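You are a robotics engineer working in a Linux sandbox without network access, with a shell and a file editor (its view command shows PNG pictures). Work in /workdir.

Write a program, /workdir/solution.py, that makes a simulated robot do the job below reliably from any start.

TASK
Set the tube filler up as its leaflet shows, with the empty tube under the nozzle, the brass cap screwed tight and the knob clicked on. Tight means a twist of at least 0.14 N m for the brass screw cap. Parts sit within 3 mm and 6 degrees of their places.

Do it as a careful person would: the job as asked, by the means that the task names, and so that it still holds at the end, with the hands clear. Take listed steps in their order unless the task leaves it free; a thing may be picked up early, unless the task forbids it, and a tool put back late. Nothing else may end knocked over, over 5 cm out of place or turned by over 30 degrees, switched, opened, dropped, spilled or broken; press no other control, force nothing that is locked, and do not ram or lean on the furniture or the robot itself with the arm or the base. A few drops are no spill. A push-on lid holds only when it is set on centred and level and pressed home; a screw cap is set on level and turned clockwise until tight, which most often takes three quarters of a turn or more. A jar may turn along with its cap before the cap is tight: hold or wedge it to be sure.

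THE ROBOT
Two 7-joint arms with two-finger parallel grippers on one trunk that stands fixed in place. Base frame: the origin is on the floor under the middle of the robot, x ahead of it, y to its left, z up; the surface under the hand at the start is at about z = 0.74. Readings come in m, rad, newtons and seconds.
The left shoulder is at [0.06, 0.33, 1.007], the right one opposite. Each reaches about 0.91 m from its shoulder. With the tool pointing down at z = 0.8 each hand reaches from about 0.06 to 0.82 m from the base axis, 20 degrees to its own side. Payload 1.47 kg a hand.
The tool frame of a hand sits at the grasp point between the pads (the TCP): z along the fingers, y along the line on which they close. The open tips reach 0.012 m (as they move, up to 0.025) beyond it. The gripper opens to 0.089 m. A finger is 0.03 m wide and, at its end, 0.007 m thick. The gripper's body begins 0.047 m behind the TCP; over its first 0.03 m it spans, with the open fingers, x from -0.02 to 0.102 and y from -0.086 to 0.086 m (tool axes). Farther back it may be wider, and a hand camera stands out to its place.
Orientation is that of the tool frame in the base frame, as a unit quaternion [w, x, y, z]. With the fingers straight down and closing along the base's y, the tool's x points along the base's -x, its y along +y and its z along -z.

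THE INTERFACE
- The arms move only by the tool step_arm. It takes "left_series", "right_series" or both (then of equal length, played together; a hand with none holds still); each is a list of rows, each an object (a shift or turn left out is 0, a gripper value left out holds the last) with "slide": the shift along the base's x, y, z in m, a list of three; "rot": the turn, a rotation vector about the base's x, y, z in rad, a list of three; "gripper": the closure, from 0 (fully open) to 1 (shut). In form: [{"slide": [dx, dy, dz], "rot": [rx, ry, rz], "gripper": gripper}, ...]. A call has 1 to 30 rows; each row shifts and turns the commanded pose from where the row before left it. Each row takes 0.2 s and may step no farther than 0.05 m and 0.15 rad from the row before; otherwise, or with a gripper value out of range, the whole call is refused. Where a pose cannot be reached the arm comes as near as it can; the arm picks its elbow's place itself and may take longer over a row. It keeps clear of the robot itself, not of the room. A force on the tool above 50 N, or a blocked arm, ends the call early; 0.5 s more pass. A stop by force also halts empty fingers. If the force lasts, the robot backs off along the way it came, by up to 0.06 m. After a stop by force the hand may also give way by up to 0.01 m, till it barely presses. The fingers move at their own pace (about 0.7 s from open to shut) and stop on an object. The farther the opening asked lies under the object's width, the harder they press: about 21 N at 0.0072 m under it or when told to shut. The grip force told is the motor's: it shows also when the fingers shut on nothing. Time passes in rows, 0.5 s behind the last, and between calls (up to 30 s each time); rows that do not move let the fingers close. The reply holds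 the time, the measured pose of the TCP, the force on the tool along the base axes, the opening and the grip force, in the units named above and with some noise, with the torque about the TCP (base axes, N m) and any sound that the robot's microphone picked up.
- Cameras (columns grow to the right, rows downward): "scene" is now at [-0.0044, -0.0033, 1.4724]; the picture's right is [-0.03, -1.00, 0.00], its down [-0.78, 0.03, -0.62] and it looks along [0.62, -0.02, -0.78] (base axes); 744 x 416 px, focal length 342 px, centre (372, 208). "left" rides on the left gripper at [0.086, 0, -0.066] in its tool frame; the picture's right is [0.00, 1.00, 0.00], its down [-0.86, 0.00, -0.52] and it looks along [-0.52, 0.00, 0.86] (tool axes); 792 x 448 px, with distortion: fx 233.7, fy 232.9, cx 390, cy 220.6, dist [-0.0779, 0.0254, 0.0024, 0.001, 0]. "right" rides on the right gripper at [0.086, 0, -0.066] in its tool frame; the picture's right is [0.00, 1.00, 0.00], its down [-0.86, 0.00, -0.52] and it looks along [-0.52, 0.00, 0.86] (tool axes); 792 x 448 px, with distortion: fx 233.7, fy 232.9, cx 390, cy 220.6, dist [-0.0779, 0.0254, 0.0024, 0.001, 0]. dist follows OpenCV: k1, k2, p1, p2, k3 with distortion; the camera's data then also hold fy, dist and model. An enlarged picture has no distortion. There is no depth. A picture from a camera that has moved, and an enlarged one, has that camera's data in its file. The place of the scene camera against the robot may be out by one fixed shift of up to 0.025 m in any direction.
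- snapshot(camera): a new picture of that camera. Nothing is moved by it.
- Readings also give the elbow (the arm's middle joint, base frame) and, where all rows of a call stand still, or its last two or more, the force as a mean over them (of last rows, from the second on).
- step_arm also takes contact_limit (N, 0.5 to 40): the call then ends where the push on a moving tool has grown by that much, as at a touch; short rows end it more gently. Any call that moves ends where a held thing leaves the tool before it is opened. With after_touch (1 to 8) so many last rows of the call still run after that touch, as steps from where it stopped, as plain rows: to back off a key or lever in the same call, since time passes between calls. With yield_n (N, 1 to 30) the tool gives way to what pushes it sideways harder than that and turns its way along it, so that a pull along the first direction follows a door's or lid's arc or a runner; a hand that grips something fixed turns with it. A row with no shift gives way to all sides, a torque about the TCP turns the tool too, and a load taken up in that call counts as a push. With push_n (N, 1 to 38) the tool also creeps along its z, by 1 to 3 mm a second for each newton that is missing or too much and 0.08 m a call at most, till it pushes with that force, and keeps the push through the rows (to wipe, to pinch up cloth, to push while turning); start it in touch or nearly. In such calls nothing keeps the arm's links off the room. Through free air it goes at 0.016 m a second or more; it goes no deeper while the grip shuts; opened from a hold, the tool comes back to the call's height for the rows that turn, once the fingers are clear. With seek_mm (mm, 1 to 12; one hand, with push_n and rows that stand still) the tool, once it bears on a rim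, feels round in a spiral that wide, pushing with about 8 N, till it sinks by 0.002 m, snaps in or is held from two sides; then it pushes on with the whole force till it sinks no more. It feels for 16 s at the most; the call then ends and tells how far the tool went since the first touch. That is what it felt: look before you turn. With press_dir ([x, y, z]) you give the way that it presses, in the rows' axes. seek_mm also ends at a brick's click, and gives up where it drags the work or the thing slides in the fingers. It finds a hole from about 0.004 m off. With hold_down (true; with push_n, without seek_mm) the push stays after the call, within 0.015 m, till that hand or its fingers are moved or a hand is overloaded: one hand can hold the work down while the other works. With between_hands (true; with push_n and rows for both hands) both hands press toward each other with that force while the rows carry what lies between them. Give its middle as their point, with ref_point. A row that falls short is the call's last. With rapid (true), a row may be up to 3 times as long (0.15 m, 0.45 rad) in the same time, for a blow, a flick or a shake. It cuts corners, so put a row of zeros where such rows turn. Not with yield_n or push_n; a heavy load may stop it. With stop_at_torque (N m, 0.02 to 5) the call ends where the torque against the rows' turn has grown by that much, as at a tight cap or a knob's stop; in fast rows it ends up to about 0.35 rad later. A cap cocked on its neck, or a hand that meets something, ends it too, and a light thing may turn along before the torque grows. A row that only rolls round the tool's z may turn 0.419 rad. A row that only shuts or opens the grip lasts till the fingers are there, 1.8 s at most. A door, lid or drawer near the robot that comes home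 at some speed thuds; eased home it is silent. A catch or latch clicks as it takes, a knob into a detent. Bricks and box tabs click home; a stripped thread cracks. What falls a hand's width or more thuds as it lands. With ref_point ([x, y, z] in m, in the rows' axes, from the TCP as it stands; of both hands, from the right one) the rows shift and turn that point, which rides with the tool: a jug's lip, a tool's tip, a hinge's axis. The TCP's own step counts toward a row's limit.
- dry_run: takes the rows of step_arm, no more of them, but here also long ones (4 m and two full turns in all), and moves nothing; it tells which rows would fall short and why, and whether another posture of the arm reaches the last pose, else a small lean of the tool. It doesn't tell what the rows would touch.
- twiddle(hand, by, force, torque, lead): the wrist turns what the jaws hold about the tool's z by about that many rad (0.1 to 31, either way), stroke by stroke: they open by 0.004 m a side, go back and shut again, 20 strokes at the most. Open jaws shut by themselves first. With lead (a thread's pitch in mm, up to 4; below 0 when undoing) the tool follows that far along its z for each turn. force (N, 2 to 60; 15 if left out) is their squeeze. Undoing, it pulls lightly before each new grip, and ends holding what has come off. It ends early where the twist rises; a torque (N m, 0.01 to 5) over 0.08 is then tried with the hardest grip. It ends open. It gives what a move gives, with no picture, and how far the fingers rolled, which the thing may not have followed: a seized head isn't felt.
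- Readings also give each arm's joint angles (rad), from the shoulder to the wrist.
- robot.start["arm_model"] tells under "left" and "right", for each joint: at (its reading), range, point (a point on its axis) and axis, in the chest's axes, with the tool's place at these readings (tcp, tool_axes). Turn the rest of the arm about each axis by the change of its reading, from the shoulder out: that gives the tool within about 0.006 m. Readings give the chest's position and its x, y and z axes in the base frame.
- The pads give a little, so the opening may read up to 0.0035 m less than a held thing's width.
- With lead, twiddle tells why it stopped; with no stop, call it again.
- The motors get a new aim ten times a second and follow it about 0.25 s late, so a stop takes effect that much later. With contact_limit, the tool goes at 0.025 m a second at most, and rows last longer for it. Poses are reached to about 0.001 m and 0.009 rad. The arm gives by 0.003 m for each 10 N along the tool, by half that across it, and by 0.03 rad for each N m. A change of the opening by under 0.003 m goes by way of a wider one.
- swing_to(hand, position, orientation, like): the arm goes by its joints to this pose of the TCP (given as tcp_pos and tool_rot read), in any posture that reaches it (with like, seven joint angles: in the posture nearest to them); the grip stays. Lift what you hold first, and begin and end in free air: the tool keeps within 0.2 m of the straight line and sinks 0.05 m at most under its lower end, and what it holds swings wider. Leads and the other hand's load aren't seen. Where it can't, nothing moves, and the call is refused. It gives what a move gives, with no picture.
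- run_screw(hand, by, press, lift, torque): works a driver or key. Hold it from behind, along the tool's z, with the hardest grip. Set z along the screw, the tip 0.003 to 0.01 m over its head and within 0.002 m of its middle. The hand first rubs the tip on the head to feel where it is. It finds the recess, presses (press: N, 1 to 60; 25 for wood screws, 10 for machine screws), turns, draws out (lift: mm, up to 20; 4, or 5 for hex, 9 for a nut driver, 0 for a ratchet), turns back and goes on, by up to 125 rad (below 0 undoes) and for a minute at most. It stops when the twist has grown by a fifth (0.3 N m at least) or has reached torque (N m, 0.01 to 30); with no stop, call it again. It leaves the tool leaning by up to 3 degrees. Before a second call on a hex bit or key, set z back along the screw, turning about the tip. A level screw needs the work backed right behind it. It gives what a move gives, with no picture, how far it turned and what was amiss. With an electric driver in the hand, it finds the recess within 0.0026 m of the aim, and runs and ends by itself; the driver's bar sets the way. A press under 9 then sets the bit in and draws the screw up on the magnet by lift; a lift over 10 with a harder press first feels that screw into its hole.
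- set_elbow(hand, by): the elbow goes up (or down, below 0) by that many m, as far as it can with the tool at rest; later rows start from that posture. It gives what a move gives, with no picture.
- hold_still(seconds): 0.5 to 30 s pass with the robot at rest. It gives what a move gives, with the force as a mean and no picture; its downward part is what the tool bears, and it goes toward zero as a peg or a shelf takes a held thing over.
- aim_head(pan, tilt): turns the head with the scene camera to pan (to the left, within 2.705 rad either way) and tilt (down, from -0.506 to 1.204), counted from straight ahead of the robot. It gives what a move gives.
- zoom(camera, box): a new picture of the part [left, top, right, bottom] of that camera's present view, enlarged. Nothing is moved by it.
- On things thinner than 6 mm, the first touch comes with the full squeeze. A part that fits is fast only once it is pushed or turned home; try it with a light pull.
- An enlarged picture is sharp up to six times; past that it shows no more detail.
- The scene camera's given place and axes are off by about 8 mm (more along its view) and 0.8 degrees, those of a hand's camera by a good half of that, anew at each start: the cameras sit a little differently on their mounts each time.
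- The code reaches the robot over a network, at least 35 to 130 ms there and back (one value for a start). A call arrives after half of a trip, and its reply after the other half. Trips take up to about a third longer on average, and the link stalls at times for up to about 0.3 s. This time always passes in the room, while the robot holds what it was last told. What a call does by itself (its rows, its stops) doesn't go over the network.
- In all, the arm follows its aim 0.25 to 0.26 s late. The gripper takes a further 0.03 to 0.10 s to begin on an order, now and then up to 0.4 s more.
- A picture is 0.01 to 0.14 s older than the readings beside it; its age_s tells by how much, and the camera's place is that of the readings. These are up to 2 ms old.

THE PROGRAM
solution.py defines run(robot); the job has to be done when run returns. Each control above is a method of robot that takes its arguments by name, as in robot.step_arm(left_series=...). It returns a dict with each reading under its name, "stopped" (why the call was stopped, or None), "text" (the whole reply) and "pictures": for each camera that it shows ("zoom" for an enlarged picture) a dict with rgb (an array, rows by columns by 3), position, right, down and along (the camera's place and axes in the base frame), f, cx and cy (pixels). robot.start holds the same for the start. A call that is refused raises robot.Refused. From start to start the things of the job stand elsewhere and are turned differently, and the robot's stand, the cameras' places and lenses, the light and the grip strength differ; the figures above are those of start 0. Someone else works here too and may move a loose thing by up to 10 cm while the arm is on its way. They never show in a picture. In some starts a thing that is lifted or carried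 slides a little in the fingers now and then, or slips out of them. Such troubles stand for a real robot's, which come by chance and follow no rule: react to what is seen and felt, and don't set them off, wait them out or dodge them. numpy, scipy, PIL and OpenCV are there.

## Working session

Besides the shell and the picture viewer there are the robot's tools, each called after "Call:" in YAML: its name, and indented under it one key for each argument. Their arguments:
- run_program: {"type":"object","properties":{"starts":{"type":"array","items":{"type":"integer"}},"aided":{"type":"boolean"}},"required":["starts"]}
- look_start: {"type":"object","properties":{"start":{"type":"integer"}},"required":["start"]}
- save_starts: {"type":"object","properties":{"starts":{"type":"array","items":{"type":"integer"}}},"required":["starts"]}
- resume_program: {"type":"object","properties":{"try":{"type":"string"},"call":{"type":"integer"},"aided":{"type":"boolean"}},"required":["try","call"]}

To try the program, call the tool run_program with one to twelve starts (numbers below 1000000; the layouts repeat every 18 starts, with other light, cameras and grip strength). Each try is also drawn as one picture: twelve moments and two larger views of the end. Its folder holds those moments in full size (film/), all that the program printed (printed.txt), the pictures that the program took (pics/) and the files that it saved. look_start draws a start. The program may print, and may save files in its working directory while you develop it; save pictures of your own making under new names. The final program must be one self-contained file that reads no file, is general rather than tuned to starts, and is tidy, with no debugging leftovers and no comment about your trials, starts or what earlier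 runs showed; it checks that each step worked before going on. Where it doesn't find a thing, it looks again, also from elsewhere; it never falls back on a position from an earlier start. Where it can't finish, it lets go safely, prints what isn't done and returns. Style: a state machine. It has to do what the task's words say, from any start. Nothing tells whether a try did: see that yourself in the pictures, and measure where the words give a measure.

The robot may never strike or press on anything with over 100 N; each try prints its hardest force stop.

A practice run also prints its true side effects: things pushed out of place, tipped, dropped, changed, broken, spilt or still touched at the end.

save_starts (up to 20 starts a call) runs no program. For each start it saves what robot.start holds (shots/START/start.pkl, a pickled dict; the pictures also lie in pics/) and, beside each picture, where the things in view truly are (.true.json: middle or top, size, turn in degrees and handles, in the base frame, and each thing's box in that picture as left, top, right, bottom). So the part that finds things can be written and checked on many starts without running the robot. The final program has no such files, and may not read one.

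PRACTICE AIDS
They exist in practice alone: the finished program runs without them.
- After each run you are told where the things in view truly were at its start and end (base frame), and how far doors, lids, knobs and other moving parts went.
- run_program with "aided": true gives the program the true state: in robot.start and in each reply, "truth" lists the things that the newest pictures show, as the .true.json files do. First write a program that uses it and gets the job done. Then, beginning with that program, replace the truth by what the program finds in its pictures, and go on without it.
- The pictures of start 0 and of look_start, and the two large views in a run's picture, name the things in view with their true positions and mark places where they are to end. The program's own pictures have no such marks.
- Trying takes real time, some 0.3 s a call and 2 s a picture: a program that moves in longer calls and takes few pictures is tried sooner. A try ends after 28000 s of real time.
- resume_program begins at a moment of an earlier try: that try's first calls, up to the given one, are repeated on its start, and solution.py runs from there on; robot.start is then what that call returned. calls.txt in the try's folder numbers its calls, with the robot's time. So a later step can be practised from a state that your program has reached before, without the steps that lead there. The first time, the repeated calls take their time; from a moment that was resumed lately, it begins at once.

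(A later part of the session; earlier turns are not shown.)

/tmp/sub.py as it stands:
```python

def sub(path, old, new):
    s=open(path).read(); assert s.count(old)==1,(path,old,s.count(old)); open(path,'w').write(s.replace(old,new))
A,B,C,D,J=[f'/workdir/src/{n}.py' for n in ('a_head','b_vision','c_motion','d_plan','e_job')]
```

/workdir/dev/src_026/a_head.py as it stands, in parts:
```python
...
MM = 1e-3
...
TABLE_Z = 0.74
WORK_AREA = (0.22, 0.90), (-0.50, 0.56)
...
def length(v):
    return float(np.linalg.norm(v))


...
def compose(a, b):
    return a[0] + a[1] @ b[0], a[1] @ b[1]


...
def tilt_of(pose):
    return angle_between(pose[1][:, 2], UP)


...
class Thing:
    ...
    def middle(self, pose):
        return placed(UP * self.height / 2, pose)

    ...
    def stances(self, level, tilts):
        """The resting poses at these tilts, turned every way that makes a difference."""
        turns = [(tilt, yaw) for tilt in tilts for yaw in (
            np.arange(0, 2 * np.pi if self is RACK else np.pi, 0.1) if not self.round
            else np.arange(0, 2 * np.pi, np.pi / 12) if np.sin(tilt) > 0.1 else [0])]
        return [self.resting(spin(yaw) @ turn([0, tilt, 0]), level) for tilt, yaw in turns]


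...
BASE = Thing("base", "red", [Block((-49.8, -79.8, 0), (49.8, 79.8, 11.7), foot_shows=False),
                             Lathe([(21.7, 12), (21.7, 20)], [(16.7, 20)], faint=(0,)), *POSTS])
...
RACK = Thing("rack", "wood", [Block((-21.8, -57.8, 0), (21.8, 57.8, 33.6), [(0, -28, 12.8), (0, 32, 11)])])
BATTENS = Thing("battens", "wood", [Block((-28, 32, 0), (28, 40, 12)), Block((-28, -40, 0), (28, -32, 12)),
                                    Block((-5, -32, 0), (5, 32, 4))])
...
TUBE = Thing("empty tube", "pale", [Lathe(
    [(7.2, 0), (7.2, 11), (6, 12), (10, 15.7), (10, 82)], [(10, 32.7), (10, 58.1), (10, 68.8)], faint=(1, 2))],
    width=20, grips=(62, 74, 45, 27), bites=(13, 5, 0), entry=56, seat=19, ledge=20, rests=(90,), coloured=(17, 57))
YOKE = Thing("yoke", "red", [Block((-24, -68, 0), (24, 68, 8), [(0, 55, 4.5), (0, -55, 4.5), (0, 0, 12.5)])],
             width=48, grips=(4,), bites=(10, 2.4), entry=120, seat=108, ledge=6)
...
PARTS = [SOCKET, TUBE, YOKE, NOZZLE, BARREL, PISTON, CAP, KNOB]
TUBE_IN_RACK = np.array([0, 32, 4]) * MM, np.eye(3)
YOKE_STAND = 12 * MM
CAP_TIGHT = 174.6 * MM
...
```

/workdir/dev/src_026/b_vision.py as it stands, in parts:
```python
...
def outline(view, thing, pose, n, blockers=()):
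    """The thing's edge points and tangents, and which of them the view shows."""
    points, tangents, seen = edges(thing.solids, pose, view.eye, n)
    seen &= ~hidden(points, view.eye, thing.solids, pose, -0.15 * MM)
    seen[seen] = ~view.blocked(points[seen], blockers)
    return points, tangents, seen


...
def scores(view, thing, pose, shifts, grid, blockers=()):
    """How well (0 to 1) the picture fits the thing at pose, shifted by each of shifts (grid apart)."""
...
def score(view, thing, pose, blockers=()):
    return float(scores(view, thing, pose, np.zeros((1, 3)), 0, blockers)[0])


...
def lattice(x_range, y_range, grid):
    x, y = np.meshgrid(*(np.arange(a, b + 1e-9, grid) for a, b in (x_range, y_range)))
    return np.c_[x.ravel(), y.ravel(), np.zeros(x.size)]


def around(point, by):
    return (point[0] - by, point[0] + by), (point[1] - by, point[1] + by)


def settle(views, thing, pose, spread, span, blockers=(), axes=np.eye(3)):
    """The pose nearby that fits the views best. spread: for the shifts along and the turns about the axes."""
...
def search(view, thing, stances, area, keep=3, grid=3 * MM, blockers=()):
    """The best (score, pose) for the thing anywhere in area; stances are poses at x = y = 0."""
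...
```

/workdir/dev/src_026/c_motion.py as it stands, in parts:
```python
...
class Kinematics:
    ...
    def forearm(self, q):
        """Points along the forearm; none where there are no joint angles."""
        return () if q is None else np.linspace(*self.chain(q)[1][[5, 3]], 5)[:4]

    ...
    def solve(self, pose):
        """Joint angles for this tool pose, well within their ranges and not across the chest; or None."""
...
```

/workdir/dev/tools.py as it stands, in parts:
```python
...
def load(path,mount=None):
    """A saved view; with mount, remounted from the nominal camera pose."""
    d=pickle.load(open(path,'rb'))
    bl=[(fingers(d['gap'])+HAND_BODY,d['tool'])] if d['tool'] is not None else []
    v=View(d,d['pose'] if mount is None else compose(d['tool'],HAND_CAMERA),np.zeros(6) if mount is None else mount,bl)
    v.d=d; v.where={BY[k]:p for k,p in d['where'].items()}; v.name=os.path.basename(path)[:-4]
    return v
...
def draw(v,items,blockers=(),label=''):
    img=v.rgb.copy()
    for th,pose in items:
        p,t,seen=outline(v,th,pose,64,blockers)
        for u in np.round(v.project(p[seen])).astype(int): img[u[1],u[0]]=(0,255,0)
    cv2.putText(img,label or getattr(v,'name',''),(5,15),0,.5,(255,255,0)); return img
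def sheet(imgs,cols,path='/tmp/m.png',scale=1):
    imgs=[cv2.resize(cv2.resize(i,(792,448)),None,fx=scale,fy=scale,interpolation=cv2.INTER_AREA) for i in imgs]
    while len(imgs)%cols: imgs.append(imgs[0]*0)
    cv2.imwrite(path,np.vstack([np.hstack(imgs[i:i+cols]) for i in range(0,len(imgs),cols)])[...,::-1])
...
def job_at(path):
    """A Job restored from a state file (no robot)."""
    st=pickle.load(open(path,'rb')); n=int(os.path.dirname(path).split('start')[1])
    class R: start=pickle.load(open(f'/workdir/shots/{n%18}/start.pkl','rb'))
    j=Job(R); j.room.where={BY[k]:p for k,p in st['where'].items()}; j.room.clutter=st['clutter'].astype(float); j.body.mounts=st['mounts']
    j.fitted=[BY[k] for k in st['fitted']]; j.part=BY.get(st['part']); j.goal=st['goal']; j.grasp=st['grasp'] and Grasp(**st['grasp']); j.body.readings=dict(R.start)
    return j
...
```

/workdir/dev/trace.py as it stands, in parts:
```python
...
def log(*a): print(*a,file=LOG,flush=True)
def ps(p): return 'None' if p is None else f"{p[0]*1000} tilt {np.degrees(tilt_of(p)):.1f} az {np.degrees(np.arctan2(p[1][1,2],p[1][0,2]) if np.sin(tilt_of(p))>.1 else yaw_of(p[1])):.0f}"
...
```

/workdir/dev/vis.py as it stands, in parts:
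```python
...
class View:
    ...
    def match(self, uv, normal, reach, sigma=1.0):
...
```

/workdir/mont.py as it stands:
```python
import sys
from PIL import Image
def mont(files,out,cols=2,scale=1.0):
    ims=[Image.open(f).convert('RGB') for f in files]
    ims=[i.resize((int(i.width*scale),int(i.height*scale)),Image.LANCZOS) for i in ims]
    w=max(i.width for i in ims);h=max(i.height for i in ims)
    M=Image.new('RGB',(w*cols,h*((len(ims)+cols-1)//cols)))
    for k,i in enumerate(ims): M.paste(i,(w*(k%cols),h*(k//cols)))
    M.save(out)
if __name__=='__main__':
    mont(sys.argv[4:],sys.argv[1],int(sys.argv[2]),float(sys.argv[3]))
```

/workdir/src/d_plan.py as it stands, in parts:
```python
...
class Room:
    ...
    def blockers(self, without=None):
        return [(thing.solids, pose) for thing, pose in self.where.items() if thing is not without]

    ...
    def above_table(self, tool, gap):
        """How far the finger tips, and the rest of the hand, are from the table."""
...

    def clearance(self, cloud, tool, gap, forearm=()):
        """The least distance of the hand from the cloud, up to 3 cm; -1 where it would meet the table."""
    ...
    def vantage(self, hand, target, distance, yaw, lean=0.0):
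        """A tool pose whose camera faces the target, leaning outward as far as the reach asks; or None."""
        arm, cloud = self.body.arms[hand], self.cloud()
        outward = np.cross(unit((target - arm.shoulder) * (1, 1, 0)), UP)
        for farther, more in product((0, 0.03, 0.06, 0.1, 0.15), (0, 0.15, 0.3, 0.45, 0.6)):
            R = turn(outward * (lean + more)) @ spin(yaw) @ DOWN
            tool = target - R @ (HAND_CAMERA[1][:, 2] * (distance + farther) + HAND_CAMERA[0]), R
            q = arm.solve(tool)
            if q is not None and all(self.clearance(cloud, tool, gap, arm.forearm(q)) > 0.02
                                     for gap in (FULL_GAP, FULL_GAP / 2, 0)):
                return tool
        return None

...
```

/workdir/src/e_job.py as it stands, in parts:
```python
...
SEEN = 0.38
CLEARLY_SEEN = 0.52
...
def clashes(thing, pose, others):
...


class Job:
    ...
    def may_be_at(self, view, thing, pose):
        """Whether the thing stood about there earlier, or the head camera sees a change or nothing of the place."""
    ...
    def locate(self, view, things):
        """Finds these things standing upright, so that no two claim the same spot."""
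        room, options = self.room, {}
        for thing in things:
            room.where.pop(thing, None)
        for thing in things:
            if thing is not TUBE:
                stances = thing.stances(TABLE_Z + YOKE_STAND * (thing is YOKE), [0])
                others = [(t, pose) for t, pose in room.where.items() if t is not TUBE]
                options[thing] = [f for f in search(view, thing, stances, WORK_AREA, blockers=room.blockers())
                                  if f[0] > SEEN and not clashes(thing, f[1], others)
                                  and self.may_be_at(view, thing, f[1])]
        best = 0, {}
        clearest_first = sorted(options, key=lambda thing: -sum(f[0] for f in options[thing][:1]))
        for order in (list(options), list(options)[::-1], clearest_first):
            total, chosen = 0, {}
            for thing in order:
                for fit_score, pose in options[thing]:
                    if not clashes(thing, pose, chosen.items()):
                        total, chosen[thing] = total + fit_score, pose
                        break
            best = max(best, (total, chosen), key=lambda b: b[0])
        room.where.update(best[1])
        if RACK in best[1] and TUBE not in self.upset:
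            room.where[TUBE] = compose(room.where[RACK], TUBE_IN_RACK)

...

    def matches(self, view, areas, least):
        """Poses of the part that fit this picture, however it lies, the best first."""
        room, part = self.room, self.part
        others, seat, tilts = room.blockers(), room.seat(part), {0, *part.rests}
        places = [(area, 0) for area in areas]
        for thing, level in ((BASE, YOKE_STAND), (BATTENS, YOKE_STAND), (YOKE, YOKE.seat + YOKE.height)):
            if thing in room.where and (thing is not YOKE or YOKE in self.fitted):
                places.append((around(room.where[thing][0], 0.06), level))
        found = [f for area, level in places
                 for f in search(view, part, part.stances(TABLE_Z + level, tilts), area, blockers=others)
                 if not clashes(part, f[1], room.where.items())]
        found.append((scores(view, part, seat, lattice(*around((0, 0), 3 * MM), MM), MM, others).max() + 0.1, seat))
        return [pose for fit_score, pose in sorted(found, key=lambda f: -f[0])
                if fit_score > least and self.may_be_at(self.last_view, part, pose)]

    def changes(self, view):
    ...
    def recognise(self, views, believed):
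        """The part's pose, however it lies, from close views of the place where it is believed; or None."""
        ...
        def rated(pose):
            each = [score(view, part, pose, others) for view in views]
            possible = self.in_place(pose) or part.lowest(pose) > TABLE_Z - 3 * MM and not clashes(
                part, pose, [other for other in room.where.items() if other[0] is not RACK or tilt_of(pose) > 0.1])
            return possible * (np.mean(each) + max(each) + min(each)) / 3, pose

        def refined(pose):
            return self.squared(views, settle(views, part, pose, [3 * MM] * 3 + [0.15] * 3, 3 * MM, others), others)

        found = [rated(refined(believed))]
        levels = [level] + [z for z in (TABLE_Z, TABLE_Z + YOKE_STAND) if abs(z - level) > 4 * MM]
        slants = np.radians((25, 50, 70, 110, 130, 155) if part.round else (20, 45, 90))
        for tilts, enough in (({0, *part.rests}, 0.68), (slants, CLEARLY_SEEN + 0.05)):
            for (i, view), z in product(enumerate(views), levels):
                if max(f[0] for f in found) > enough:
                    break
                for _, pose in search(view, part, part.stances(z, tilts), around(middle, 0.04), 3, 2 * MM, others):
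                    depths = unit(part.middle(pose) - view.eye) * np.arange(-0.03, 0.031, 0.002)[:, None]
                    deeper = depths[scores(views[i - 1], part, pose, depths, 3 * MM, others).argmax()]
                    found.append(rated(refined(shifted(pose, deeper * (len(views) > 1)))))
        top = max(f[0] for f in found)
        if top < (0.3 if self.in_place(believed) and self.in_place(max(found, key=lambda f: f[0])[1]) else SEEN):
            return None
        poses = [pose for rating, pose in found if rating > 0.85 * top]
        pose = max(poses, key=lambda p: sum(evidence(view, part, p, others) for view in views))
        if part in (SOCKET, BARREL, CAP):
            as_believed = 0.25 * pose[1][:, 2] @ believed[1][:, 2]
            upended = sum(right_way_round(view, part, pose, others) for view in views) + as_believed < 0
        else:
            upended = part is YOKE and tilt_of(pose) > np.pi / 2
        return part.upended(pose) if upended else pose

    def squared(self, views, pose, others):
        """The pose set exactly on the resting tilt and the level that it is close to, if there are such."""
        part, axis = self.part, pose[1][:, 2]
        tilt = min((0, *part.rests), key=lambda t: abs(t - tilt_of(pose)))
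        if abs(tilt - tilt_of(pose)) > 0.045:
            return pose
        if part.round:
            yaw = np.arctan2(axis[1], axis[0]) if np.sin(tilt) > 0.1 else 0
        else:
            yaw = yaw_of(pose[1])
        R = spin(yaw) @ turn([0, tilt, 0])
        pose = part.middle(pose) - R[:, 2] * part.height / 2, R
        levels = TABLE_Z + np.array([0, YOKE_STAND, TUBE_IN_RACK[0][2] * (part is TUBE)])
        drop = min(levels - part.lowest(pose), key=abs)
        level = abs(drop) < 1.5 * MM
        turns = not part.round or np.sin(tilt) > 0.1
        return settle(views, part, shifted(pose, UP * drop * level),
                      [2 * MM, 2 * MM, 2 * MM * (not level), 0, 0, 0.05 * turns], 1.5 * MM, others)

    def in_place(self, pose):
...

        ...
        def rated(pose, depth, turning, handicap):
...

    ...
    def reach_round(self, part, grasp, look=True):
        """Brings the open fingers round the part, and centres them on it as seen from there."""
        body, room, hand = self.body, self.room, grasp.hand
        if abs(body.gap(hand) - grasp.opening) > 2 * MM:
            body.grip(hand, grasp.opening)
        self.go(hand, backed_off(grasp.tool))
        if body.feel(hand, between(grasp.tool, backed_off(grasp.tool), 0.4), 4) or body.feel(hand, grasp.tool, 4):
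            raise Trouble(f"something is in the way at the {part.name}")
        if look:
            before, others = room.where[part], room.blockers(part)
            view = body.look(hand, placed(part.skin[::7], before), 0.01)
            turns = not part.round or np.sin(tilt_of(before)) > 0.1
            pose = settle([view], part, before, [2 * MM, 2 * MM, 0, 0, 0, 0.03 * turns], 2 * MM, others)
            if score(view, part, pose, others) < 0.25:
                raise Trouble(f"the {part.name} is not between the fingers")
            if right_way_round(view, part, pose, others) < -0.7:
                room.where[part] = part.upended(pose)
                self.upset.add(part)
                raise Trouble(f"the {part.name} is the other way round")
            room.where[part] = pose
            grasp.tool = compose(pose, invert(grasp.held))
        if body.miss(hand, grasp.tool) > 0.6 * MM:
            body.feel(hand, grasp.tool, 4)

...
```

```bash
cd /workdir && export PYTHONPATH=$PYTHONPATH:/workdir && grep -n "TUBE_IN_RACK" src/*.py && cat > /tmp/e2.py <<'EOF'
exec(open('/tmp/sub.py').read())
sub(A,'''TUBE_IN_RACK = np.array([0, 32, 4]) * MM, np.eye(3)
''','''RACK_HOLES = [(np.array([0, y, 4]) * MM, np.eye(3)) for y in (32, -28)]
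''')
sub(J,"compose(room.where[RACK], TUBE_IN_RACK)","compose(room.where[RACK], RACK_HOLES[0])")
sub(J,"TUBE_IN_RACK[0][2] * (part is TUBE)","RACK_HOLES[0][0][2] * (part is TUBE)")
sub(J,'''    def matches(self, view, areas, least):
        """Poses of the part that fit this picture, however it lies, the best first."""
        room, part = self.room, self.part
        others, seat, tilts = room.blockers(), room.seat(part), {0, *part.rests}
        places = [(area, 0) for area in areas]
        for thing, level in ((BASE, YOKE_STAND), (BATTENS, YOKE_STAND), (YOKE, YOKE.seat + YOKE.height)):
            if thing in room.where and (thing is not YOKE or YOKE in self.fitted):
                places.append((around(room.where[thing][0], 0.06), level))
        found = [f for area, level in places
                 for f in search(view, part, part.stances(TABLE_Z + level, tilts), area, blockers=others)
                 if not clashes(part, f[1], room.where.items())]
        found.append((scores(view, part, seat, lattice(*around((0, 0), 3 * MM), MM), MM, others).max() + 0.1, seat))
        return [pose for fit_score, pose in sorted(found, key=lambda f: -f[0])
                if fit_score > least and self.may_be_at(self.last_view, part, pose)]
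''','''    def perches(self):
        """Where the part may have dropped into something: its place on the filler, or a hole of the rack."""
        holes = RACK_HOLES if self.part is TUBE and RACK in self.room.where else []
        return [self.room.seat(self.part)] + [compose(self.room.where[RACK], hole) for hole in holes]

    def matches(self, view, areas, least):
        """Poses of the part that fit this picture, however it lies, the best first."""
        room, part = self.room, self.part
        others, tilts = room.blockers(), {0, *part.rests}
        places = [(area, TABLE_Z) for area in areas] + [
            (around(pose[0], 0.06), pose[0][2] + thing.solids[0].high[2])
            for thing, pose in room.where.items() if not thing.round]
        found = [f for area, level in places
                 for f in search(view, part, part.stances(level, tilts), area, blockers=others)
                 if not clashes(part, f[1], room.where.items()) and part.middle(f[1])[0] > WORK_AREA[0][0]]
        play = lattice(*around((0, 0), 4 * MM), MM)
        found += [(scores(view, part, pose, play, MM, others).max() + 0.1, pose) for pose in self.perches()]
        return [pose for fit_score, pose in sorted(found, key=lambda f: -f[0])
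                if fit_score > least and self.may_be_at(self.last_view, part, pose)]
''')
sub(J,"if other[0] is not RACK or tilt_of(pose) > 0.1])","if other[0] is not RACK or tilt_of(pose) > 0.25])")
sub(J,'''        found = [rated(refined(believed))]
''','''        found = [rated(refined(pose)) for pose in (believed, *self.perches())
                 if length(part.middle(pose) - middle) < 0.07]
''')
sub(J,'''        top = max(f[0] for f in found)
        if top < (0.3 if self.in_place(believed) and self.in_place(max(found, key=lambda f: f[0])[1]) else SEEN):
            return None
''','''        top, pose = max(found, key=lambda f: f[0])
        as_left = self.in_place(believed) and self.in_place(pose)
        if top < (0.3 if as_left else SEEN if len(views) > 1 else CLEARLY_SEEN):
            return None
''')
sub(D,'''        """A tool pose whose camera faces the target, leaning outward as far as the reach asks; or None."""''',
'''        """A tool pose whose camera faces the target, leaning outward as far as the reach asks; or None.

        The hand stays higher than any part that may stand there unknown."""''')
sub(D,"product((0, 0.03, 0.06, 0.1, 0.15), (0, 0.15, 0.3, 0.45, 0.6))","product((0, 0.015, 0.03, 0.045, 0.07, 0.1, 0.15), (0, 0.15, 0.3, 0.45, 0.6))")
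sub(D,'''            q = arm.solve(tool)
            if q is not None and all(self.clearance(cloud, tool, gap, arm.forearm(q)) > 0.02''','''            q = arm.solve(tool) if min(self.above_table(tool, 0)) > TUBE.height + 0.016 else None
            if q is not None and all(self.clearance(cloud, tool, gap, arm.forearm(q)) > 0.02''')
EOF
python3 /tmp/e2.py; cat > /tmp/a2.py <<'EOF'
from dev.tools import *
run='runs/026_start35'
j=job_at(run+'/state_0114_study.pkl'); bel=j.room.where[TUBE]
vs=[load(glob.glob(run+'/v0%d_*.pkl'%i)[0]) for i in (23,24)]
t=time.time(); p=j.recognise(vs,bel); print(ps(p),time.time()-t,[score(v,TUBE,p,j.room.blockers(TUBE)) for v in vs] if p else None)
del j.room.where[TUBE]
v=load(glob.glob(run+'/v022_*.pkl')[0]); j.last_view=v
for q in j.matches(v,[around(bel[0],.06)],.25): print(ps(q))
for q in j.perches(): print(ps(q), scores(v,TUBE,q,lattice(*around((0,0),4*MM),MM),MM,j.room.blockers()).max())
sheet([draw(x,[(TUBE,p)] if p else [],j.room.blockers(TUBE)) for x in vs],2)
EOF
python3 /tmp/a2.py
```

```text
src/a_head.py:336:TUBE_IN_RACK = np.array([0, 32, 4]) * MM, np.eye(3)
src/e_job.py:477:            room.where[TUBE] = compose(room.where[RACK], TUBE_IN_RACK)
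src/e_job.py:599:        levels = TABLE_Z + np.array([0, YOKE_STAND, TUBE_IN_RACK[0][2] * (part is TUBE)])
None 46.518627882003784 None
[487.1 253.8 744. ] tilt 0.0 az 0
[466.7 245.3 773.6] tilt 0.0 az 0
[532.6 245.7 783.6] tilt 90.0 az -134
[551.6 -24.6 761.7] tilt 90.0 az 18
[523.5 255.5 783.6] tilt 90.0 az -123
[533.9  50.3 759. ] tilt 0.0 az -0 -0.003905725374151031
[487.1 253.8 744. ] tilt 0.0 az 0 0.522883648515832
[487.5 193.8 744. ] tilt 0.0 az 0 0.010835632665437635
```

View /tmp/m.png

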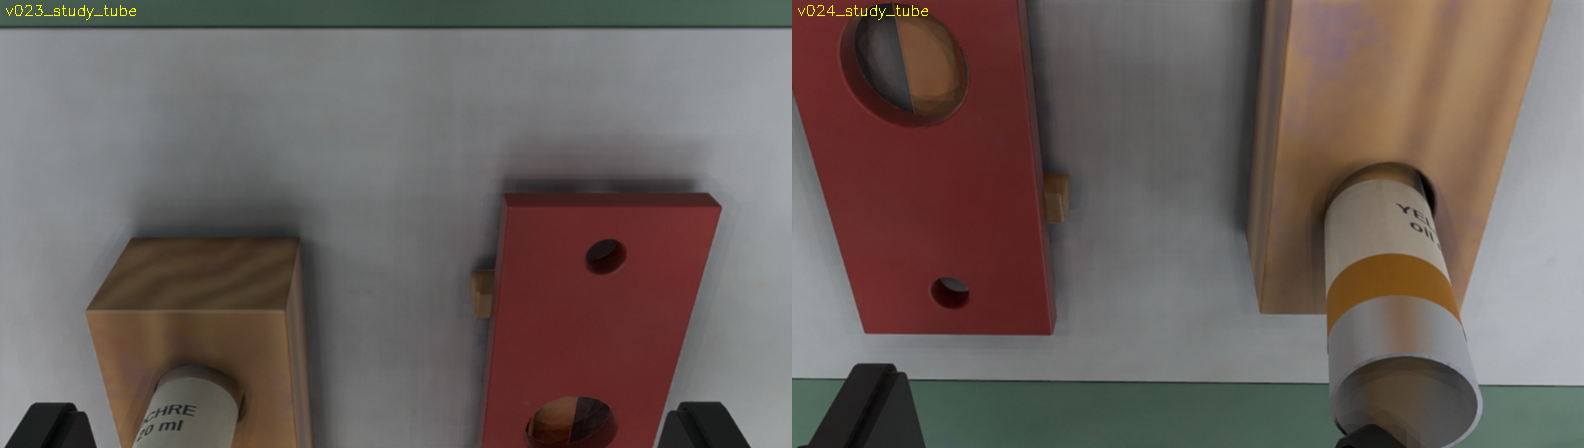

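```bash
cd /workdir && export PYTHONPATH=$PYTHONPATH:/workdir && cat > /tmp/a2.py <<'EOF'
from dev.tools import *
run='runs/026_start35'
j=job_at(run+'/state_0114_study.pkl'); bel=j.room.where[TUBE]
vs=[load(glob.glob(run+'/v0%d_*.pkl'%i)[0]) for i in (23,24)]
oth=j.room.blockers(TUBE); q=j.perches()[1]
print(ps(q),[score(v,TUBE,q,oth) for v in vs])
p=settle(vs,TUBE,q,[3*MM]*3+[.15]*3,3*MM,oth); print(ps(p),[score(v,TUBE,p,oth) for v in vs])
p2=j.squared(vs,p,oth); print(ps(p2),[score(v,TUBE,p2,oth) for v in vs])
sheet([draw(x,[(TUBE,z),(RACK,j.room.where[RACK])],()) for z in (q,p) for x in vs],2)
EOF
python3 /tmp/a2.py
```

```text
[487.1 253.8 744. ] tilt 0.0 az 0 [0.11136677631054691, -0.0019223083704337253]
[487.8 251.8 744.8] tilt 1.6 az 0 [0.26566802407927526, 0.03487171683622757]
[488.3 252.  744. ] tilt 0.0 az 0 [0.2684255912936565, 0.03290318067943485]
```

View /tmp/m.png

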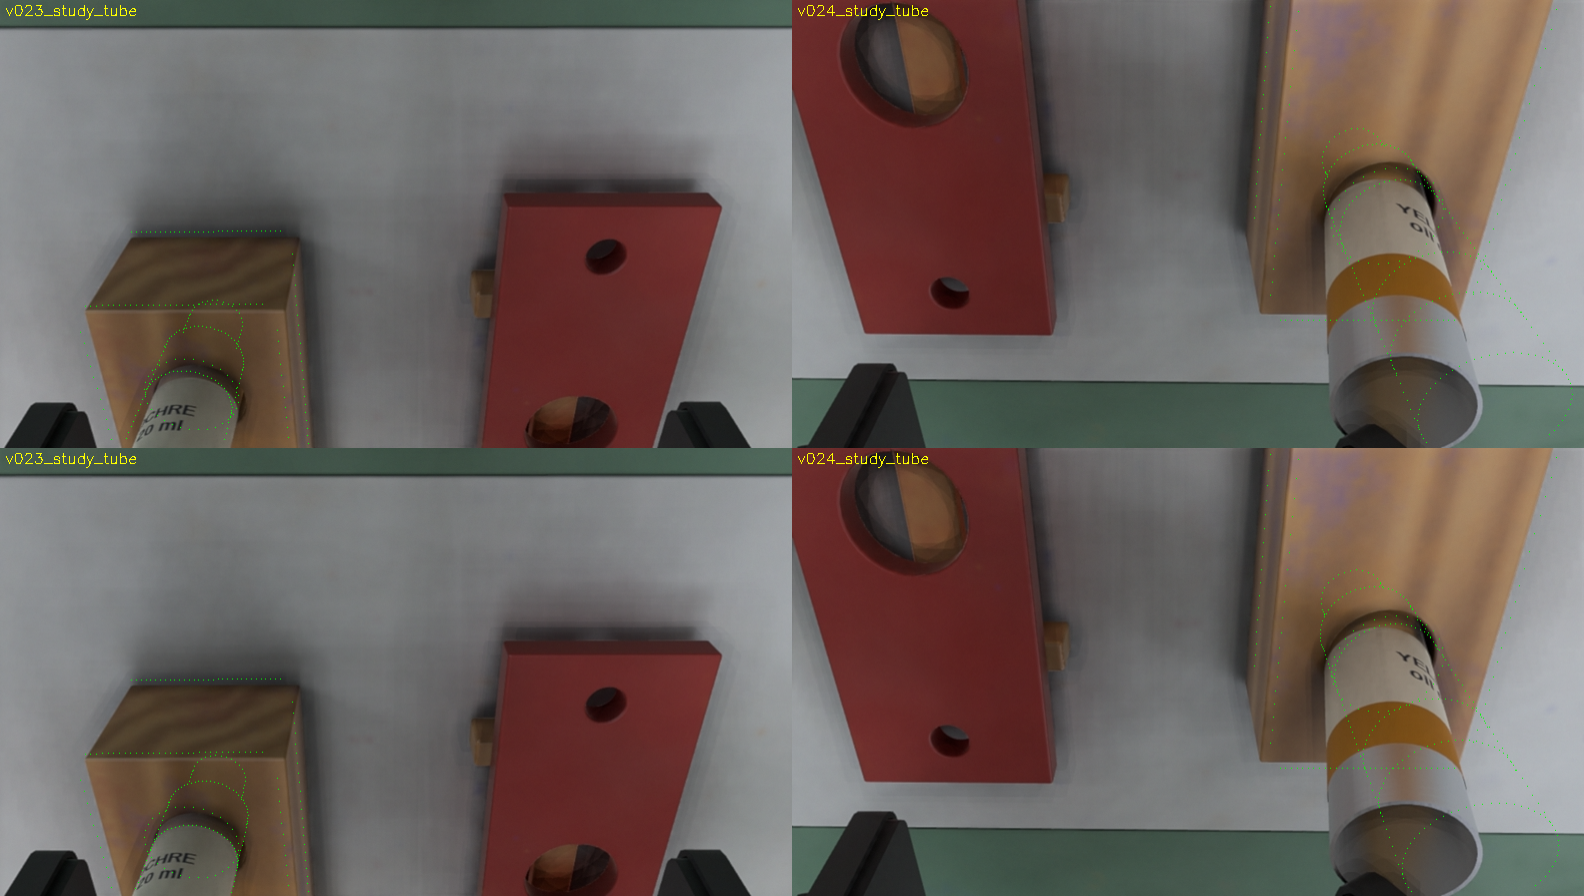

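```bash
cd /workdir && export PYTHONPATH=$PYTHONPATH:/workdir && for r in 38 39 40; do grep -v '^      #' runs/026_start$r/log.txt | grep -B4 -A7 -E 'not between|in the way at' | cut -c1-200 | grep -E 'recognise|TROUBLE|confirm|== take'; echo; done
```

```text
   recognise ['v081', 'v082'] [0.72, 0.69] [ 393.14 -156.37  763.  ] tilt 90.0 az 11 believed [ 396.58 -150.99  763.  ] tilt 90.0 az 13
== take steel barrel #492 t=1221.3 cpu=334
!! TROUBLE the steel barrel is not between the fingers
   recognise ['v085', 'v086'] [0.55, 0.67] [ 392.69 -156.67  763.  ] tilt 90.0 az 12 believed [ 393.14 -156.37  763.  ] tilt 90.0 az 11
== take steel barrel #512 t=1271.4 cpu=350

   recognise ['v013', 'v014'] [0.84, 0.8] [566.04 404.77 740.  ] tilt 0.0 az 0 believed [561.28 408.79 782.  ] tilt 180.0 az 180
== take tube socket #69 t=167.6 cpu=50
!! TROUBLE the tube socket is not between the fingers
   recognise ['v017', 'v018'] None None believed [566.04 404.77 740.  ] tilt 0.0 az 0
   recognise ['v052', 'v053'] [0.64, 0.52] [527.73 198.56 739.49] tilt 13.0 az -74 believed [524.86 191.8  740.  ] tilt 0.0 az 0
== take brass nozzle #295 t=642.7 cpu=129
!! TROUBLE the brass nozzle is not between the fingers
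   recognise ['v056', 'v057'] [0.87, 0.83] [529.58 205.11 741.62] tilt 26.0 az -90 believed [527.73 198.56 739.49] tilt 13.0 az -74
== take brass nozzle #319 t=708.5 cpu=139
!! TROUBLE something is in the way at the brass nozzle
   recognise ['v059', 'v060'] [0.87, 0.84] [529.43 205.03 741.91] tilt 26.1 az -90 believed [529.58 205.11 741.62] tilt 26.0 az -90
== take brass nozzle #339 t=755.9 cpu=150

   recognise ['v093', 'v094'] [0.67, 0.11] [549.85 175.59 767.36] tilt 53.4 az -90 believed [589.69 109.63 740.  ] tilt 0.0 az 0
== take steel barrel #550 t=1341.3 cpu=367
!! TROUBLE the steel barrel is not between the fingers
   recognise ['v097', 'v098'] [0.54, 0.29] [559.41 174.45 760.46] tilt 46.8 az 0 believed [549.85 175.59 767.36] tilt 53.4 az -90
== take steel barrel #572 t=1419.6 cpu=431
!! TROUBLE the steel barrel is not between the fingers
   recognise ['v101', 'v102'] None None believed [559.41 174.45 760.46] tilt 46.8 az 0
```

```bash
cd /workdir && python3 mont.py /tmp/m.png 3 0.66 runs/026_start38/v08[1-3]*.jpg runs/026_start39/v01[3-5]*.jpg runs/026_start39/v05[2-4]*.jpg runs/026_start40/v09[3-5]*.jpg runs/026_start40/v09[7-9]*.jpg; grep -v '^      #' runs/026_start40/log.txt | sed -n '208,262p' | cut -c1-200 | grep -v -E '== (choose|survey|recover)'
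```

```text
!! TROUBLE the steel barrel slipped out of the left hand
== look_for steel barrel #537 t=1312.8 cpu=306
   changes [array([657., 126.,   0.])]
   matches v092 [('[589.69 109.63 740.  ] tilt 0.0 az 0', 0.47), ('[591.57 104.99 802.  ] tilt 180.0 az 180', 0.47), ('[612.47 139.76 763.  ] tilt 90.0 az -76', 0.46), ('[627.51  79.61 763.  ] tilt 90
== study steel barrel #538 t=1312.8 cpu=309
   recognise ['v093', 'v094'] [0.67, 0.11] [549.85 175.59 767.36] tilt 53.4 az -90 believed [589.69 109.63 740.  ] tilt 0.0 az 0
== plan_grasp steel barrel #550 t=1341.3 cpu=349
== take steel barrel #550 t=1341.3 cpu=367
!! TROUBLE the steel barrel is not between the fingers
== study steel barrel #563 t=1401.7 cpu=368
   recognise ['v097', 'v098'] [0.54, 0.29] [559.41 174.45 760.46] tilt 46.8 az 0 believed [549.85 175.59 767.36] tilt 53.4 az -90
== plan_grasp steel barrel #572 t=1419.6 cpu=408
== take steel barrel #572 t=1419.6 cpu=431
!! TROUBLE the steel barrel is not between the fingers
== study steel barrel #584 t=1470.9 cpu=432
   recognise ['v101', 'v102'] None None believed [559.41 174.45 760.46] tilt 46.8 az 0
== look_for steel barrel #594 t=1495.2 cpu=463
   changes [array([657., 126.,   0.])]
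   matches v103 [('[627.59  79.39 763.  ] tilt 90.0 az 104', 0.47), ('[612.93 139.63 763.  ] tilt 90.0 az -76', 0.47), ('[612.53 139.74 763.  ] tilt 90.0 az -76', 0.47), ('[627.48  79.57 763.  ] tilt 
== study steel barrel #597 t=1532.1 cpu=465
   recognise ['v104', 'v105'] [0.67, 0.72] [629.49 116.03 763.  ] tilt 90.0 az 9 believed [627.59  79.39 763.  ] tilt 90.0 az 104
== plan_grasp steel barrel #607 t=1554.8 cpu=467
== take steel barrel #607 t=1554.8 cpu=486
   reached steel barrel left kind ('left', np.float64(-1.57), np.float64(0.036000000000000004), np.float64(0.012), 0, 0) lean 0.00 yaw 0.15 merit 21.0 [629.53 115.87 763.  ] tilt 90.0 az 9 0.62 held [
== carry steel barrel #617 t=1592.4 cpu=487
== put_aside steel barrel #617 t=1592.4 cpu=487
   sight v107 0.71 held [36.69 -0.1  10.69] slid [ 0.64 -0.04 -1.02] pose [564.25 351.96 793.62] tilt 90.3 az 60 stack [0. 0. 0.]
== study steel barrel #625 t=1604.8 cpu=487
   recognise ['v108', 'v109'] [0.61, 0.71] [563.1  355.26 763.  ] tilt 90.0 az 60 believed [564.34 353.56 764.15] tilt 89.9 az 60
== plan_grasp steel barrel #638 t=1622.9 cpu=494
== take steel barrel #638 t=1622.9 cpu=499
   reached steel barrel left kind ('left', np.float64(1.02), np.float64(0.036000000000000004), np.float64(0.012), 0, 0) lean 0.55 yaw -2.10 merit 15.0 [563.61 355.95 763.  ] tilt 90.0 az 60 0.49 held 
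== carry steel barrel #649 t=1652.3 cpu=500
   sight v111 0.62 held [-32.66  -0.36  29.13] slid [-1.03 -0.2  -0.7 ] pose [532.56  -0.27 887.32] tilt 1.5 az 30 stack [ 0.38 -0.09 -0.  ]
== insert steel barrel #654 t=1660.1 cpu=500
   lower True height 1.6 [ 0.86 -1.06]
== release steel barrel #657 t=1665.6 cpu=500
   placed v112 True 0.54 [ 0.62 -1.58  1.2 ] tilt 0.3
== accept steel barrel #661 t=1669.9 cpu=501
== examine piston #666 t=1681.4 cpu=501
   confirm v114 0.83 [ 561.9  -163.95  740.  ] tilt 0.0 az 0 believed [ 562.39 -164.06  740.  ] tilt 0.0 az 0
== take piston #671 t=1692.3 cpu=502
   reached piston right kind () lean 0.00 yaw 2.09 merit 14.8 [ 562.   -163.98  740.  ] tilt 0.0 az 0 0.82 held [ 0.    0.   82.06]
   DROP piston [541.01 -23.48 963.39] tilt 1.0 az -1 11
```

View /tmp/m.png

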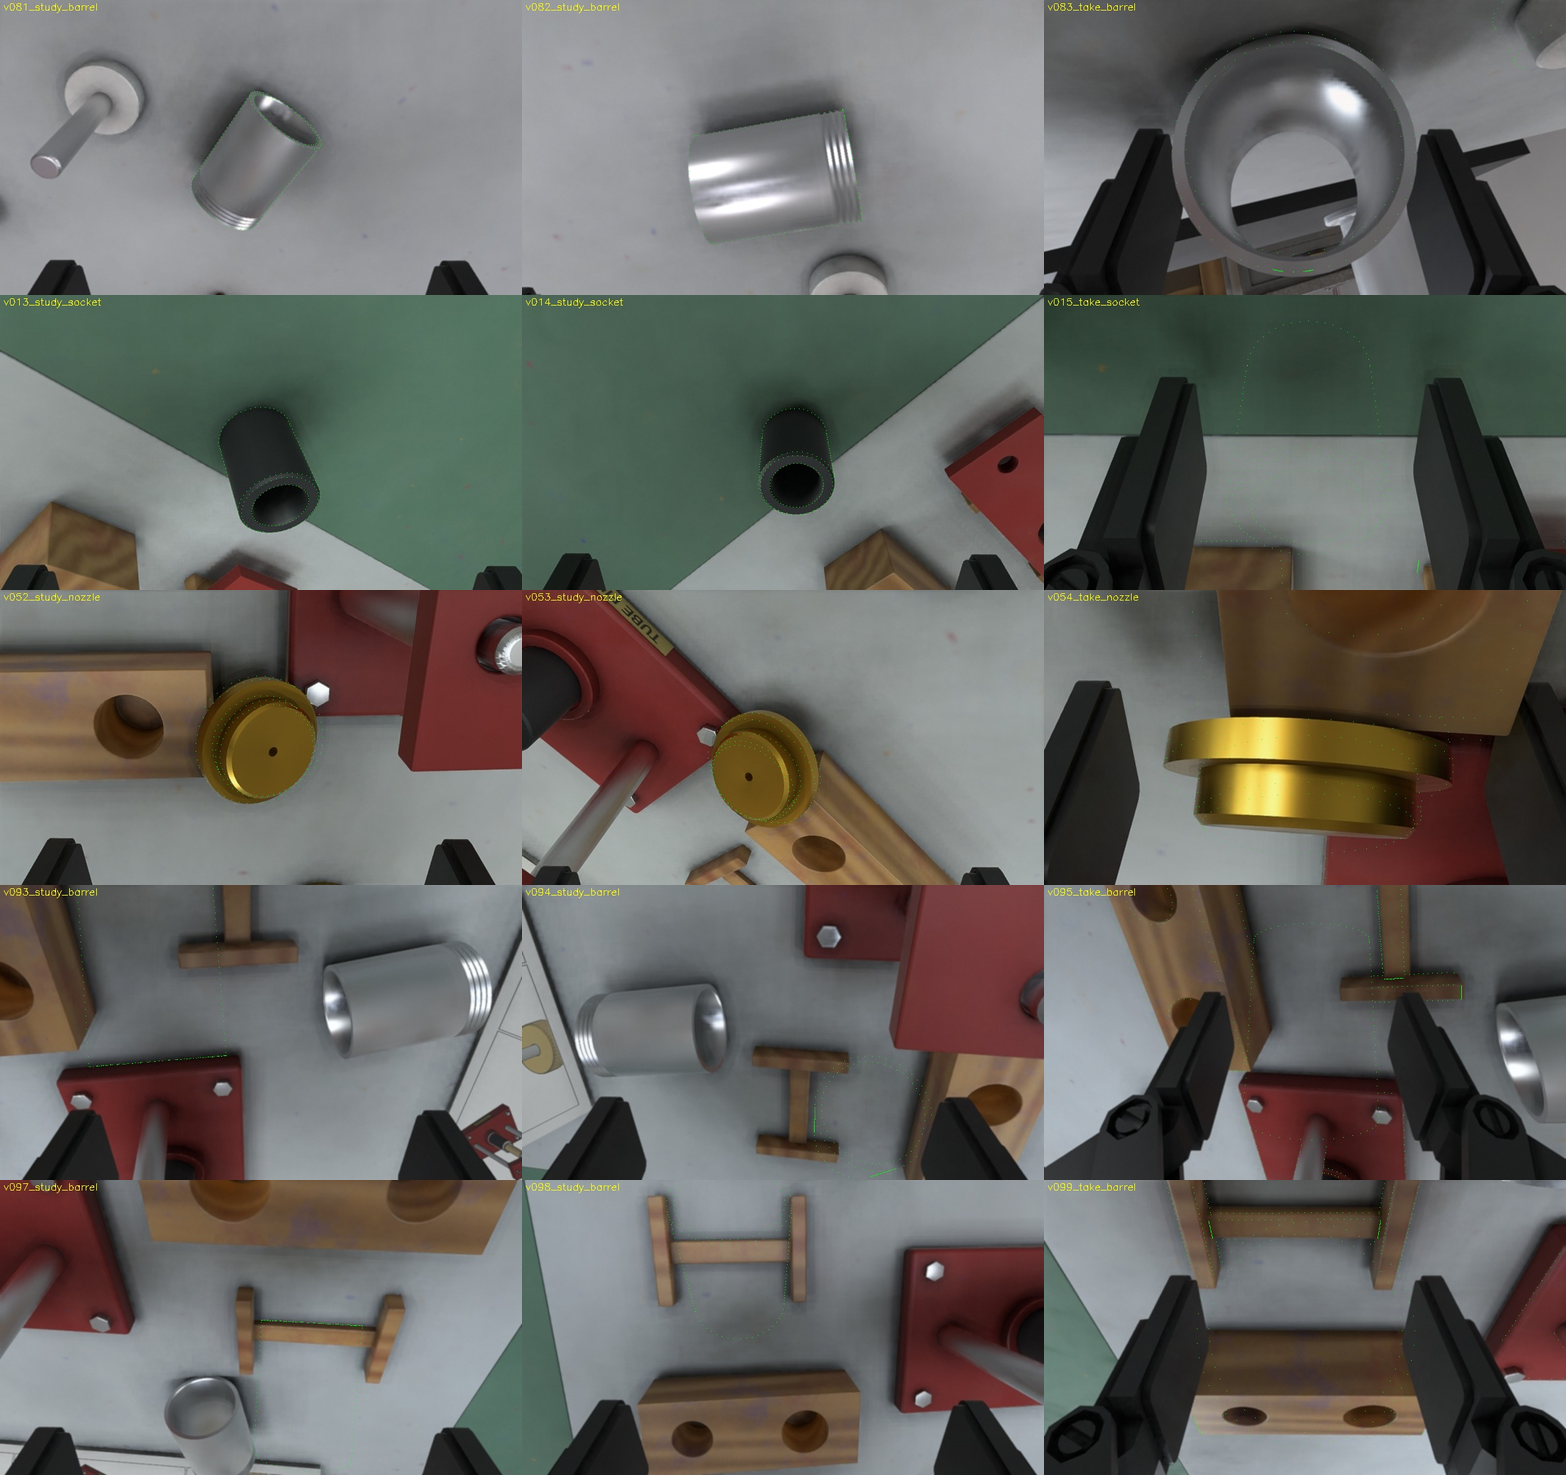

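```bash
cd /workdir && export PYTHONPATH=$PYTHONPATH:/workdir && cat > /tmp/a3.py <<'EOF'
from dev.tools import *
import re
# the scores of all looks between the fingers
for f in sorted(glob.glob('runs/02[56]*/v*_take_*.pkl')):
    v=load(f); part=next(p for p in PARTS if p.name.endswith(f.split('_')[-1][:-4])); before=v.where[part]
    oth=[(t.solids,p) for t,p in v.where.items() if t is not part]
    turns=not part.round or np.sin(tilt_of(before))>.1
    pose=settle([v],part,before,[2*MM,2*MM,0,0,0,.03*turns],2*MM,oth); s=score(v,part,pose,oth)
    if s<.45:
        p2=settle([v],part,before,[2*MM,2*MM,1.5*MM,0,0,.03*turns],2*MM,oth)
        print(f[5:],round(s,2),(pose[0]-before[0])*1000,'free z',round(score(v,part,p2,oth),2),(p2[0]-before[0])*1000,ps(before),'seen',outline(v,part,pose,32,oth)[2].sum())
EOF
python3 /tmp/a3.py
```

```text
025_start31/v033_take_tube.pkl 0.38 [2.07  1.372 0.   ] free z 0.59 [-2.672 -1.375 -1.133] [424.4 401.4 750. ] tilt 90.0 az 30 seen 126
025_start31/v057_take_nozzle.pkl 0.32 [-0.435  0.245  0.   ] free z 0.73 [-0.424 -0.103  0.538] [379.  -98.8 780.6] tilt 180.0 az 180 seen 120
025_start31/v081_take_piston.pkl 0.12 [-0.876  0.341  0.   ] free z 0.12 [-0.951  0.379 -0.04 ] [432.2  19.7 740. ] tilt 0.0 az 0 seen 128
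025_start32/v069_take_nozzle.pkl 0.32 [0.654 0.49  0.   ] free z 0.7 [0.298 0.52  0.546] [ 461.2 -220.2  780.6] tilt 180.0 az 180 seen 122
026_start38/v068_take_nozzle.pkl 0.29 [-1.09   0.292  0.   ] free z 0.55 [-0.509 -0.377  0.61 ] [272.4   8.8 780.6] tilt 180.0 az 180 seen 123
026_start38/v083_take_barrel.pkl 0.22 [-1.305 -0.482  0.   ] free z 0.61 [ 0.37  -0.051  0.815] [ 393.1 -156.4  763. ] tilt 90.0 az 11 seen 106
026_start38/v112_take_cap.pkl 0.37 [-0.038 -0.467  0.   ] free z 0.34 [ 1.282 -0.038  0.438] [662.6  16.9 755. ] tilt 177.0 az 180 seen 81
026_start39/v015_take_socket.pkl 0.04 [-4.063  2.484  0.   ] free z 0.04 [-4.132  1.999 -0.462] [566.  404.8 740. ] tilt 0.0 az 0 seen 128
026_start39/v054_take_nozzle.pkl 0.05 [-0.187  0.032  0.   ] free z 0.09 [-0.124 -0.166 -0.459] [527.7 198.6 739.5] tilt 13.0 az -74 seen 99
026_start39/v066_take_nozzle.pkl 0.38 [ 0.886 -0.138  0.   ] free z 0.71 [-0.13  -0.226  0.392] [445.5 174.1 780.6] tilt 180.0 az 180 seen 81
026_start40/v095_take_barrel.pkl -0.04 [-0.176  0.056  0.   ] free z -0.01 [ 0.211  0.755 -0.279] [549.8 175.6 767.4] tilt 53.4 az -90 seen 68
026_start40/v099_take_barrel.pkl 0.08 [-0.964 -0.163  0.   ] free z 0.09 [0.57  0.116 1.145] [559.4 174.4 760.5] tilt 46.8 az 0 seen 64
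```

```bash
cd /workdir && export PYTHONPATH=$PYTHONPATH:/workdir && cat > /tmp/e3.py <<'EOF'
exec(open('/tmp/sub.py').read())
sub(J,"[2 * MM, 2 * MM, 0, 0, 0, 0.03 * turns], 2 * MM, others)","[2 * MM, 2 * MM, MM, 0, 0, 0.03 * turns], 2 * MM, others)")
sub(J,'''            return possible * (np.mean(each) + max(each) + min(each)) / 3, pose
''','''            unsteady = min(abs(tilt - tilt_of(pose)) for tilt in (0, *part.rests)) > 0.1
            return possible * np.mean(each) - 0.1 * unsteady, pose
''')
sub(J,'''        for tilts, enough in (({0, *part.rests}, 0.68), (slants, CLEARLY_SEEN + 0.05)):
''','''        steady = {0, *part.rests}
        for tilts, reach, enough in ((steady, 0.04, 0.68), (steady, 0.09, 0.6), (slants, 0.04, 0.57)):
''')
sub(J,'''                for _, pose in search(view, part, part.stances(z, tilts), around(middle, 0.04), 3, 2 * MM, others):
''','''                for _, pose in search(view, part, part.stances(z, tilts), around(middle, reach), 3, 2 * MM, others):
''')
EOF
python3 /tmp/e3.py; cat > dev/rec_test.py <<'EOF'
"""Offline: runs recognise again on the studies of earlier runs, and lists where it comes out differently."""
from dev.tools import *
import re
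k=0
for run in sorted(glob.glob(sys.argv[1])):
    L=open(run+'/log.txt').read().split('\n'); call=None
    for l in L:
        m=re.match(r'== study .* #(\d+)',l)
        if m: call=int(m.group(1))
        m=re.match(r"   recognise \[(.*?)\] (.*) believed",l)
        if m:
            k+=1
            if k%2!=int(sys.argv[2]): continue
            j=job_at(run+'/state_%04d_study.pkl'%call); vs=[load(glob.glob(run+'/%s_*.pkl'%n)[0]) for n in re.findall(r'v\d+',m.group(1))]
            t=time.time(); p=j.recognise(vs,j.room.where[j.part]); t=time.time()-t
            o=re.search(r'\] \[([-\d. ]*)\] tilt ([\d.]+)',m.group(2)); old=o and np.array(o.group(1).split(),float)/1000
            same=(p is None)==(o is None) and (p is None or length(p[0]-old)<.003)
            print('same' if same else 'DIFF',run[5:],m.group(1),j.part.name[-6:],'t%.0f'%t,*(() if same else (m.group(2),'->',p and [round(score(v,j.part,p,j.room.blockers(j.part)),2) for v in vs],ps(p))),flush=True)
EOF
export OMP_NUM_THREADS=1; (python3 dev/rec_test.py 'runs/026_start[34][089]' 0 > /tmp/c1.txt 2>&1 &) ; timeout 570 python3 dev/rec_test.py 'runs/026_start[34][089]' 1 > /tmp/c2.txt 2>&1; sleep 2; cat /tmp/c1.txt /tmp/c2.txt | sort | cut -c1-220
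```

```text
DIFF 026_start39 'v017', 'v018' socket t3 None None -> [0.63, 0.53] [484.6 429.1 740. ] tilt 0.0 az 0
DIFF 026_start39 'v052', 'v053' nozzle t27 [0.64, 0.52] [527.73 198.56 739.49] tilt 13.0 az -74 -> [0.88, 0.83] [529.3 204.9 741.7] tilt 26.0 az -90
DIFF 026_start40 'v043', 'v044' nozzle t11 None None -> [0.48, 0.49] [613.5 -25.5 742.2] tilt 48.5 az 57
DIFF 026_start40 'v078', 'v079' barrel t46 None None -> [0.42, 0.34] [669.9  56.9 763. ] tilt 90.0 az -148
DIFF 026_start40 'v080', 'v081' barrel t73 None None -> [0.14, 0.7] [538.3 143.1 761. ] tilt 85.7 az -90
DIFF 026_start40 'v093', 'v094' barrel t15 [0.67, 0.11] [549.85 175.59 767.36] tilt 53.4 az -90 -> [0.76, 0.75] [630.  116.2 763. ] tilt 90.0 az 9
DIFF 026_start40 'v097', 'v098' barrel t61 [0.54, 0.29] [559.41 174.45 760.46] tilt 46.8 az 0 -> [0.27, 0.49] [527.7 175.7 775. ] tilt 90.0 az -0
DIFF 026_start40 'v101', 'v102' barrel t15 None None -> [0.75, 0.46] [627.9 117.6 764.6] tilt 90.0 az 8
same 026_start38 'v013', 'v014' socket t2
same 026_start38 'v017', 'v018' socket t0
same 026_start38 'v022', 'v023' socket t2
same 026_start38 'v032', 'v033' y tube t10
same 026_start38 'v038', 'v039' y tube t11
same 026_start38 'v042', 'v043' y tube t60
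same 026_start38 'v049', 'v050' yoke t2
same 026_start38 'v054', 'v055' yoke t0
same 026_start38 'v056', 'v057' yoke t2
same 026_start38 'v066', 'v067' nozzle t3
same 026_start38 'v070', 'v071' nozzle t0
same 026_start38 'v081', 'v082' barrel t2
same 026_start38 'v085', 'v086' barrel t9
same 026_start38 'v095', 'v096' piston t2
same 026_start38 'v105', 'v106' ew cap t4
same 026_start38 'v110', 'v111' ew cap t1
same 026_start38 'v115', 'v116' ew cap t5
same 026_start38 'v118', 'v119' ew cap t0
same 026_start38 'v122', 'v123' ew cap t0
same 026_start38 'v126', 'v127' ew cap t1
same 026_start38 'v131', 'v132' ew cap t1
same 026_start38 'v135', 'v136' ew cap t22
same 026_start38 'v146', 'v147' m knob t2
same 026_start39 'v013', 'v014' socket t2
same 026_start39 'v020', 'v021' socket t10
same 026_start39 'v030', 'v031' y tube t9
same 026_start39 'v040', 'v041' yoke t3
same 026_start39 'v042', 'v043' yoke t2
same 026_start39 'v056', 'v057' nozzle t0
same 026_start39 'v059', 'v060' nozzle t0
same 026_start39 'v064', 'v065' nozzle t3
same 026_start39 'v068', 'v069' nozzle t10
same 026_start39 'v078', 'v079' barrel t7
same 026_start39 'v083', 'v084' barrel t0
same 026_start39 'v088', 'v089' barrel t5
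same 026_start39 'v093', 'v094' barrel t2
same 026_start39 'v103', 'v104' piston t59
same 026_start39 'v105', 'v106' piston t2
same 026_start39 'v115', 'v116' ew cap t0
same 026_start39 'v126', 'v127' m knob t42
same 026_start39 'v130', 'v131' m knob t8
same 026_start40 'v013', 'v014' socket t0
same 026_start40 'v023', 'v024' y tube t9
same 026_start40 'v033', 'v034' yoke t0
same 026_start40 'v045', 'v046' nozzle t1
same 026_start40 'v047', 'v048' nozzle t3
same 026_start40 'v052', 'v053' nozzle t3
same 026_start40 'v057', 'v058' nozzle t3
same 026_start40 'v062', 'v063' nozzle t2
same 026_start40 'v067', 'v068' nozzle t0
same 026_start40 'v083', 'v084' barrel t9
same 026_start40 'v088', 'v089' barrel t2
same 026_start40 'v104', 'v105' barrel t2
same 026_start40 'v108', 'v109' barrel t8
same 026_start40 'v118', 'v119' piston t63
same 026_start40 'v120', 'v121' piston t51
same 026_start40 'v122', 'v123' piston t49
same 026_start40 'v124', 'v125' piston t34
same 026_start40 'v126', 'v127' piston t53
same 026_start40 'v149', 'v150' piston t7
same 026_start40 'v153', 'v154' piston t60
same 026_start40 'v163', 'v164' ew cap t0
same 026_start40 'v174', 'v175' m knob t0
```

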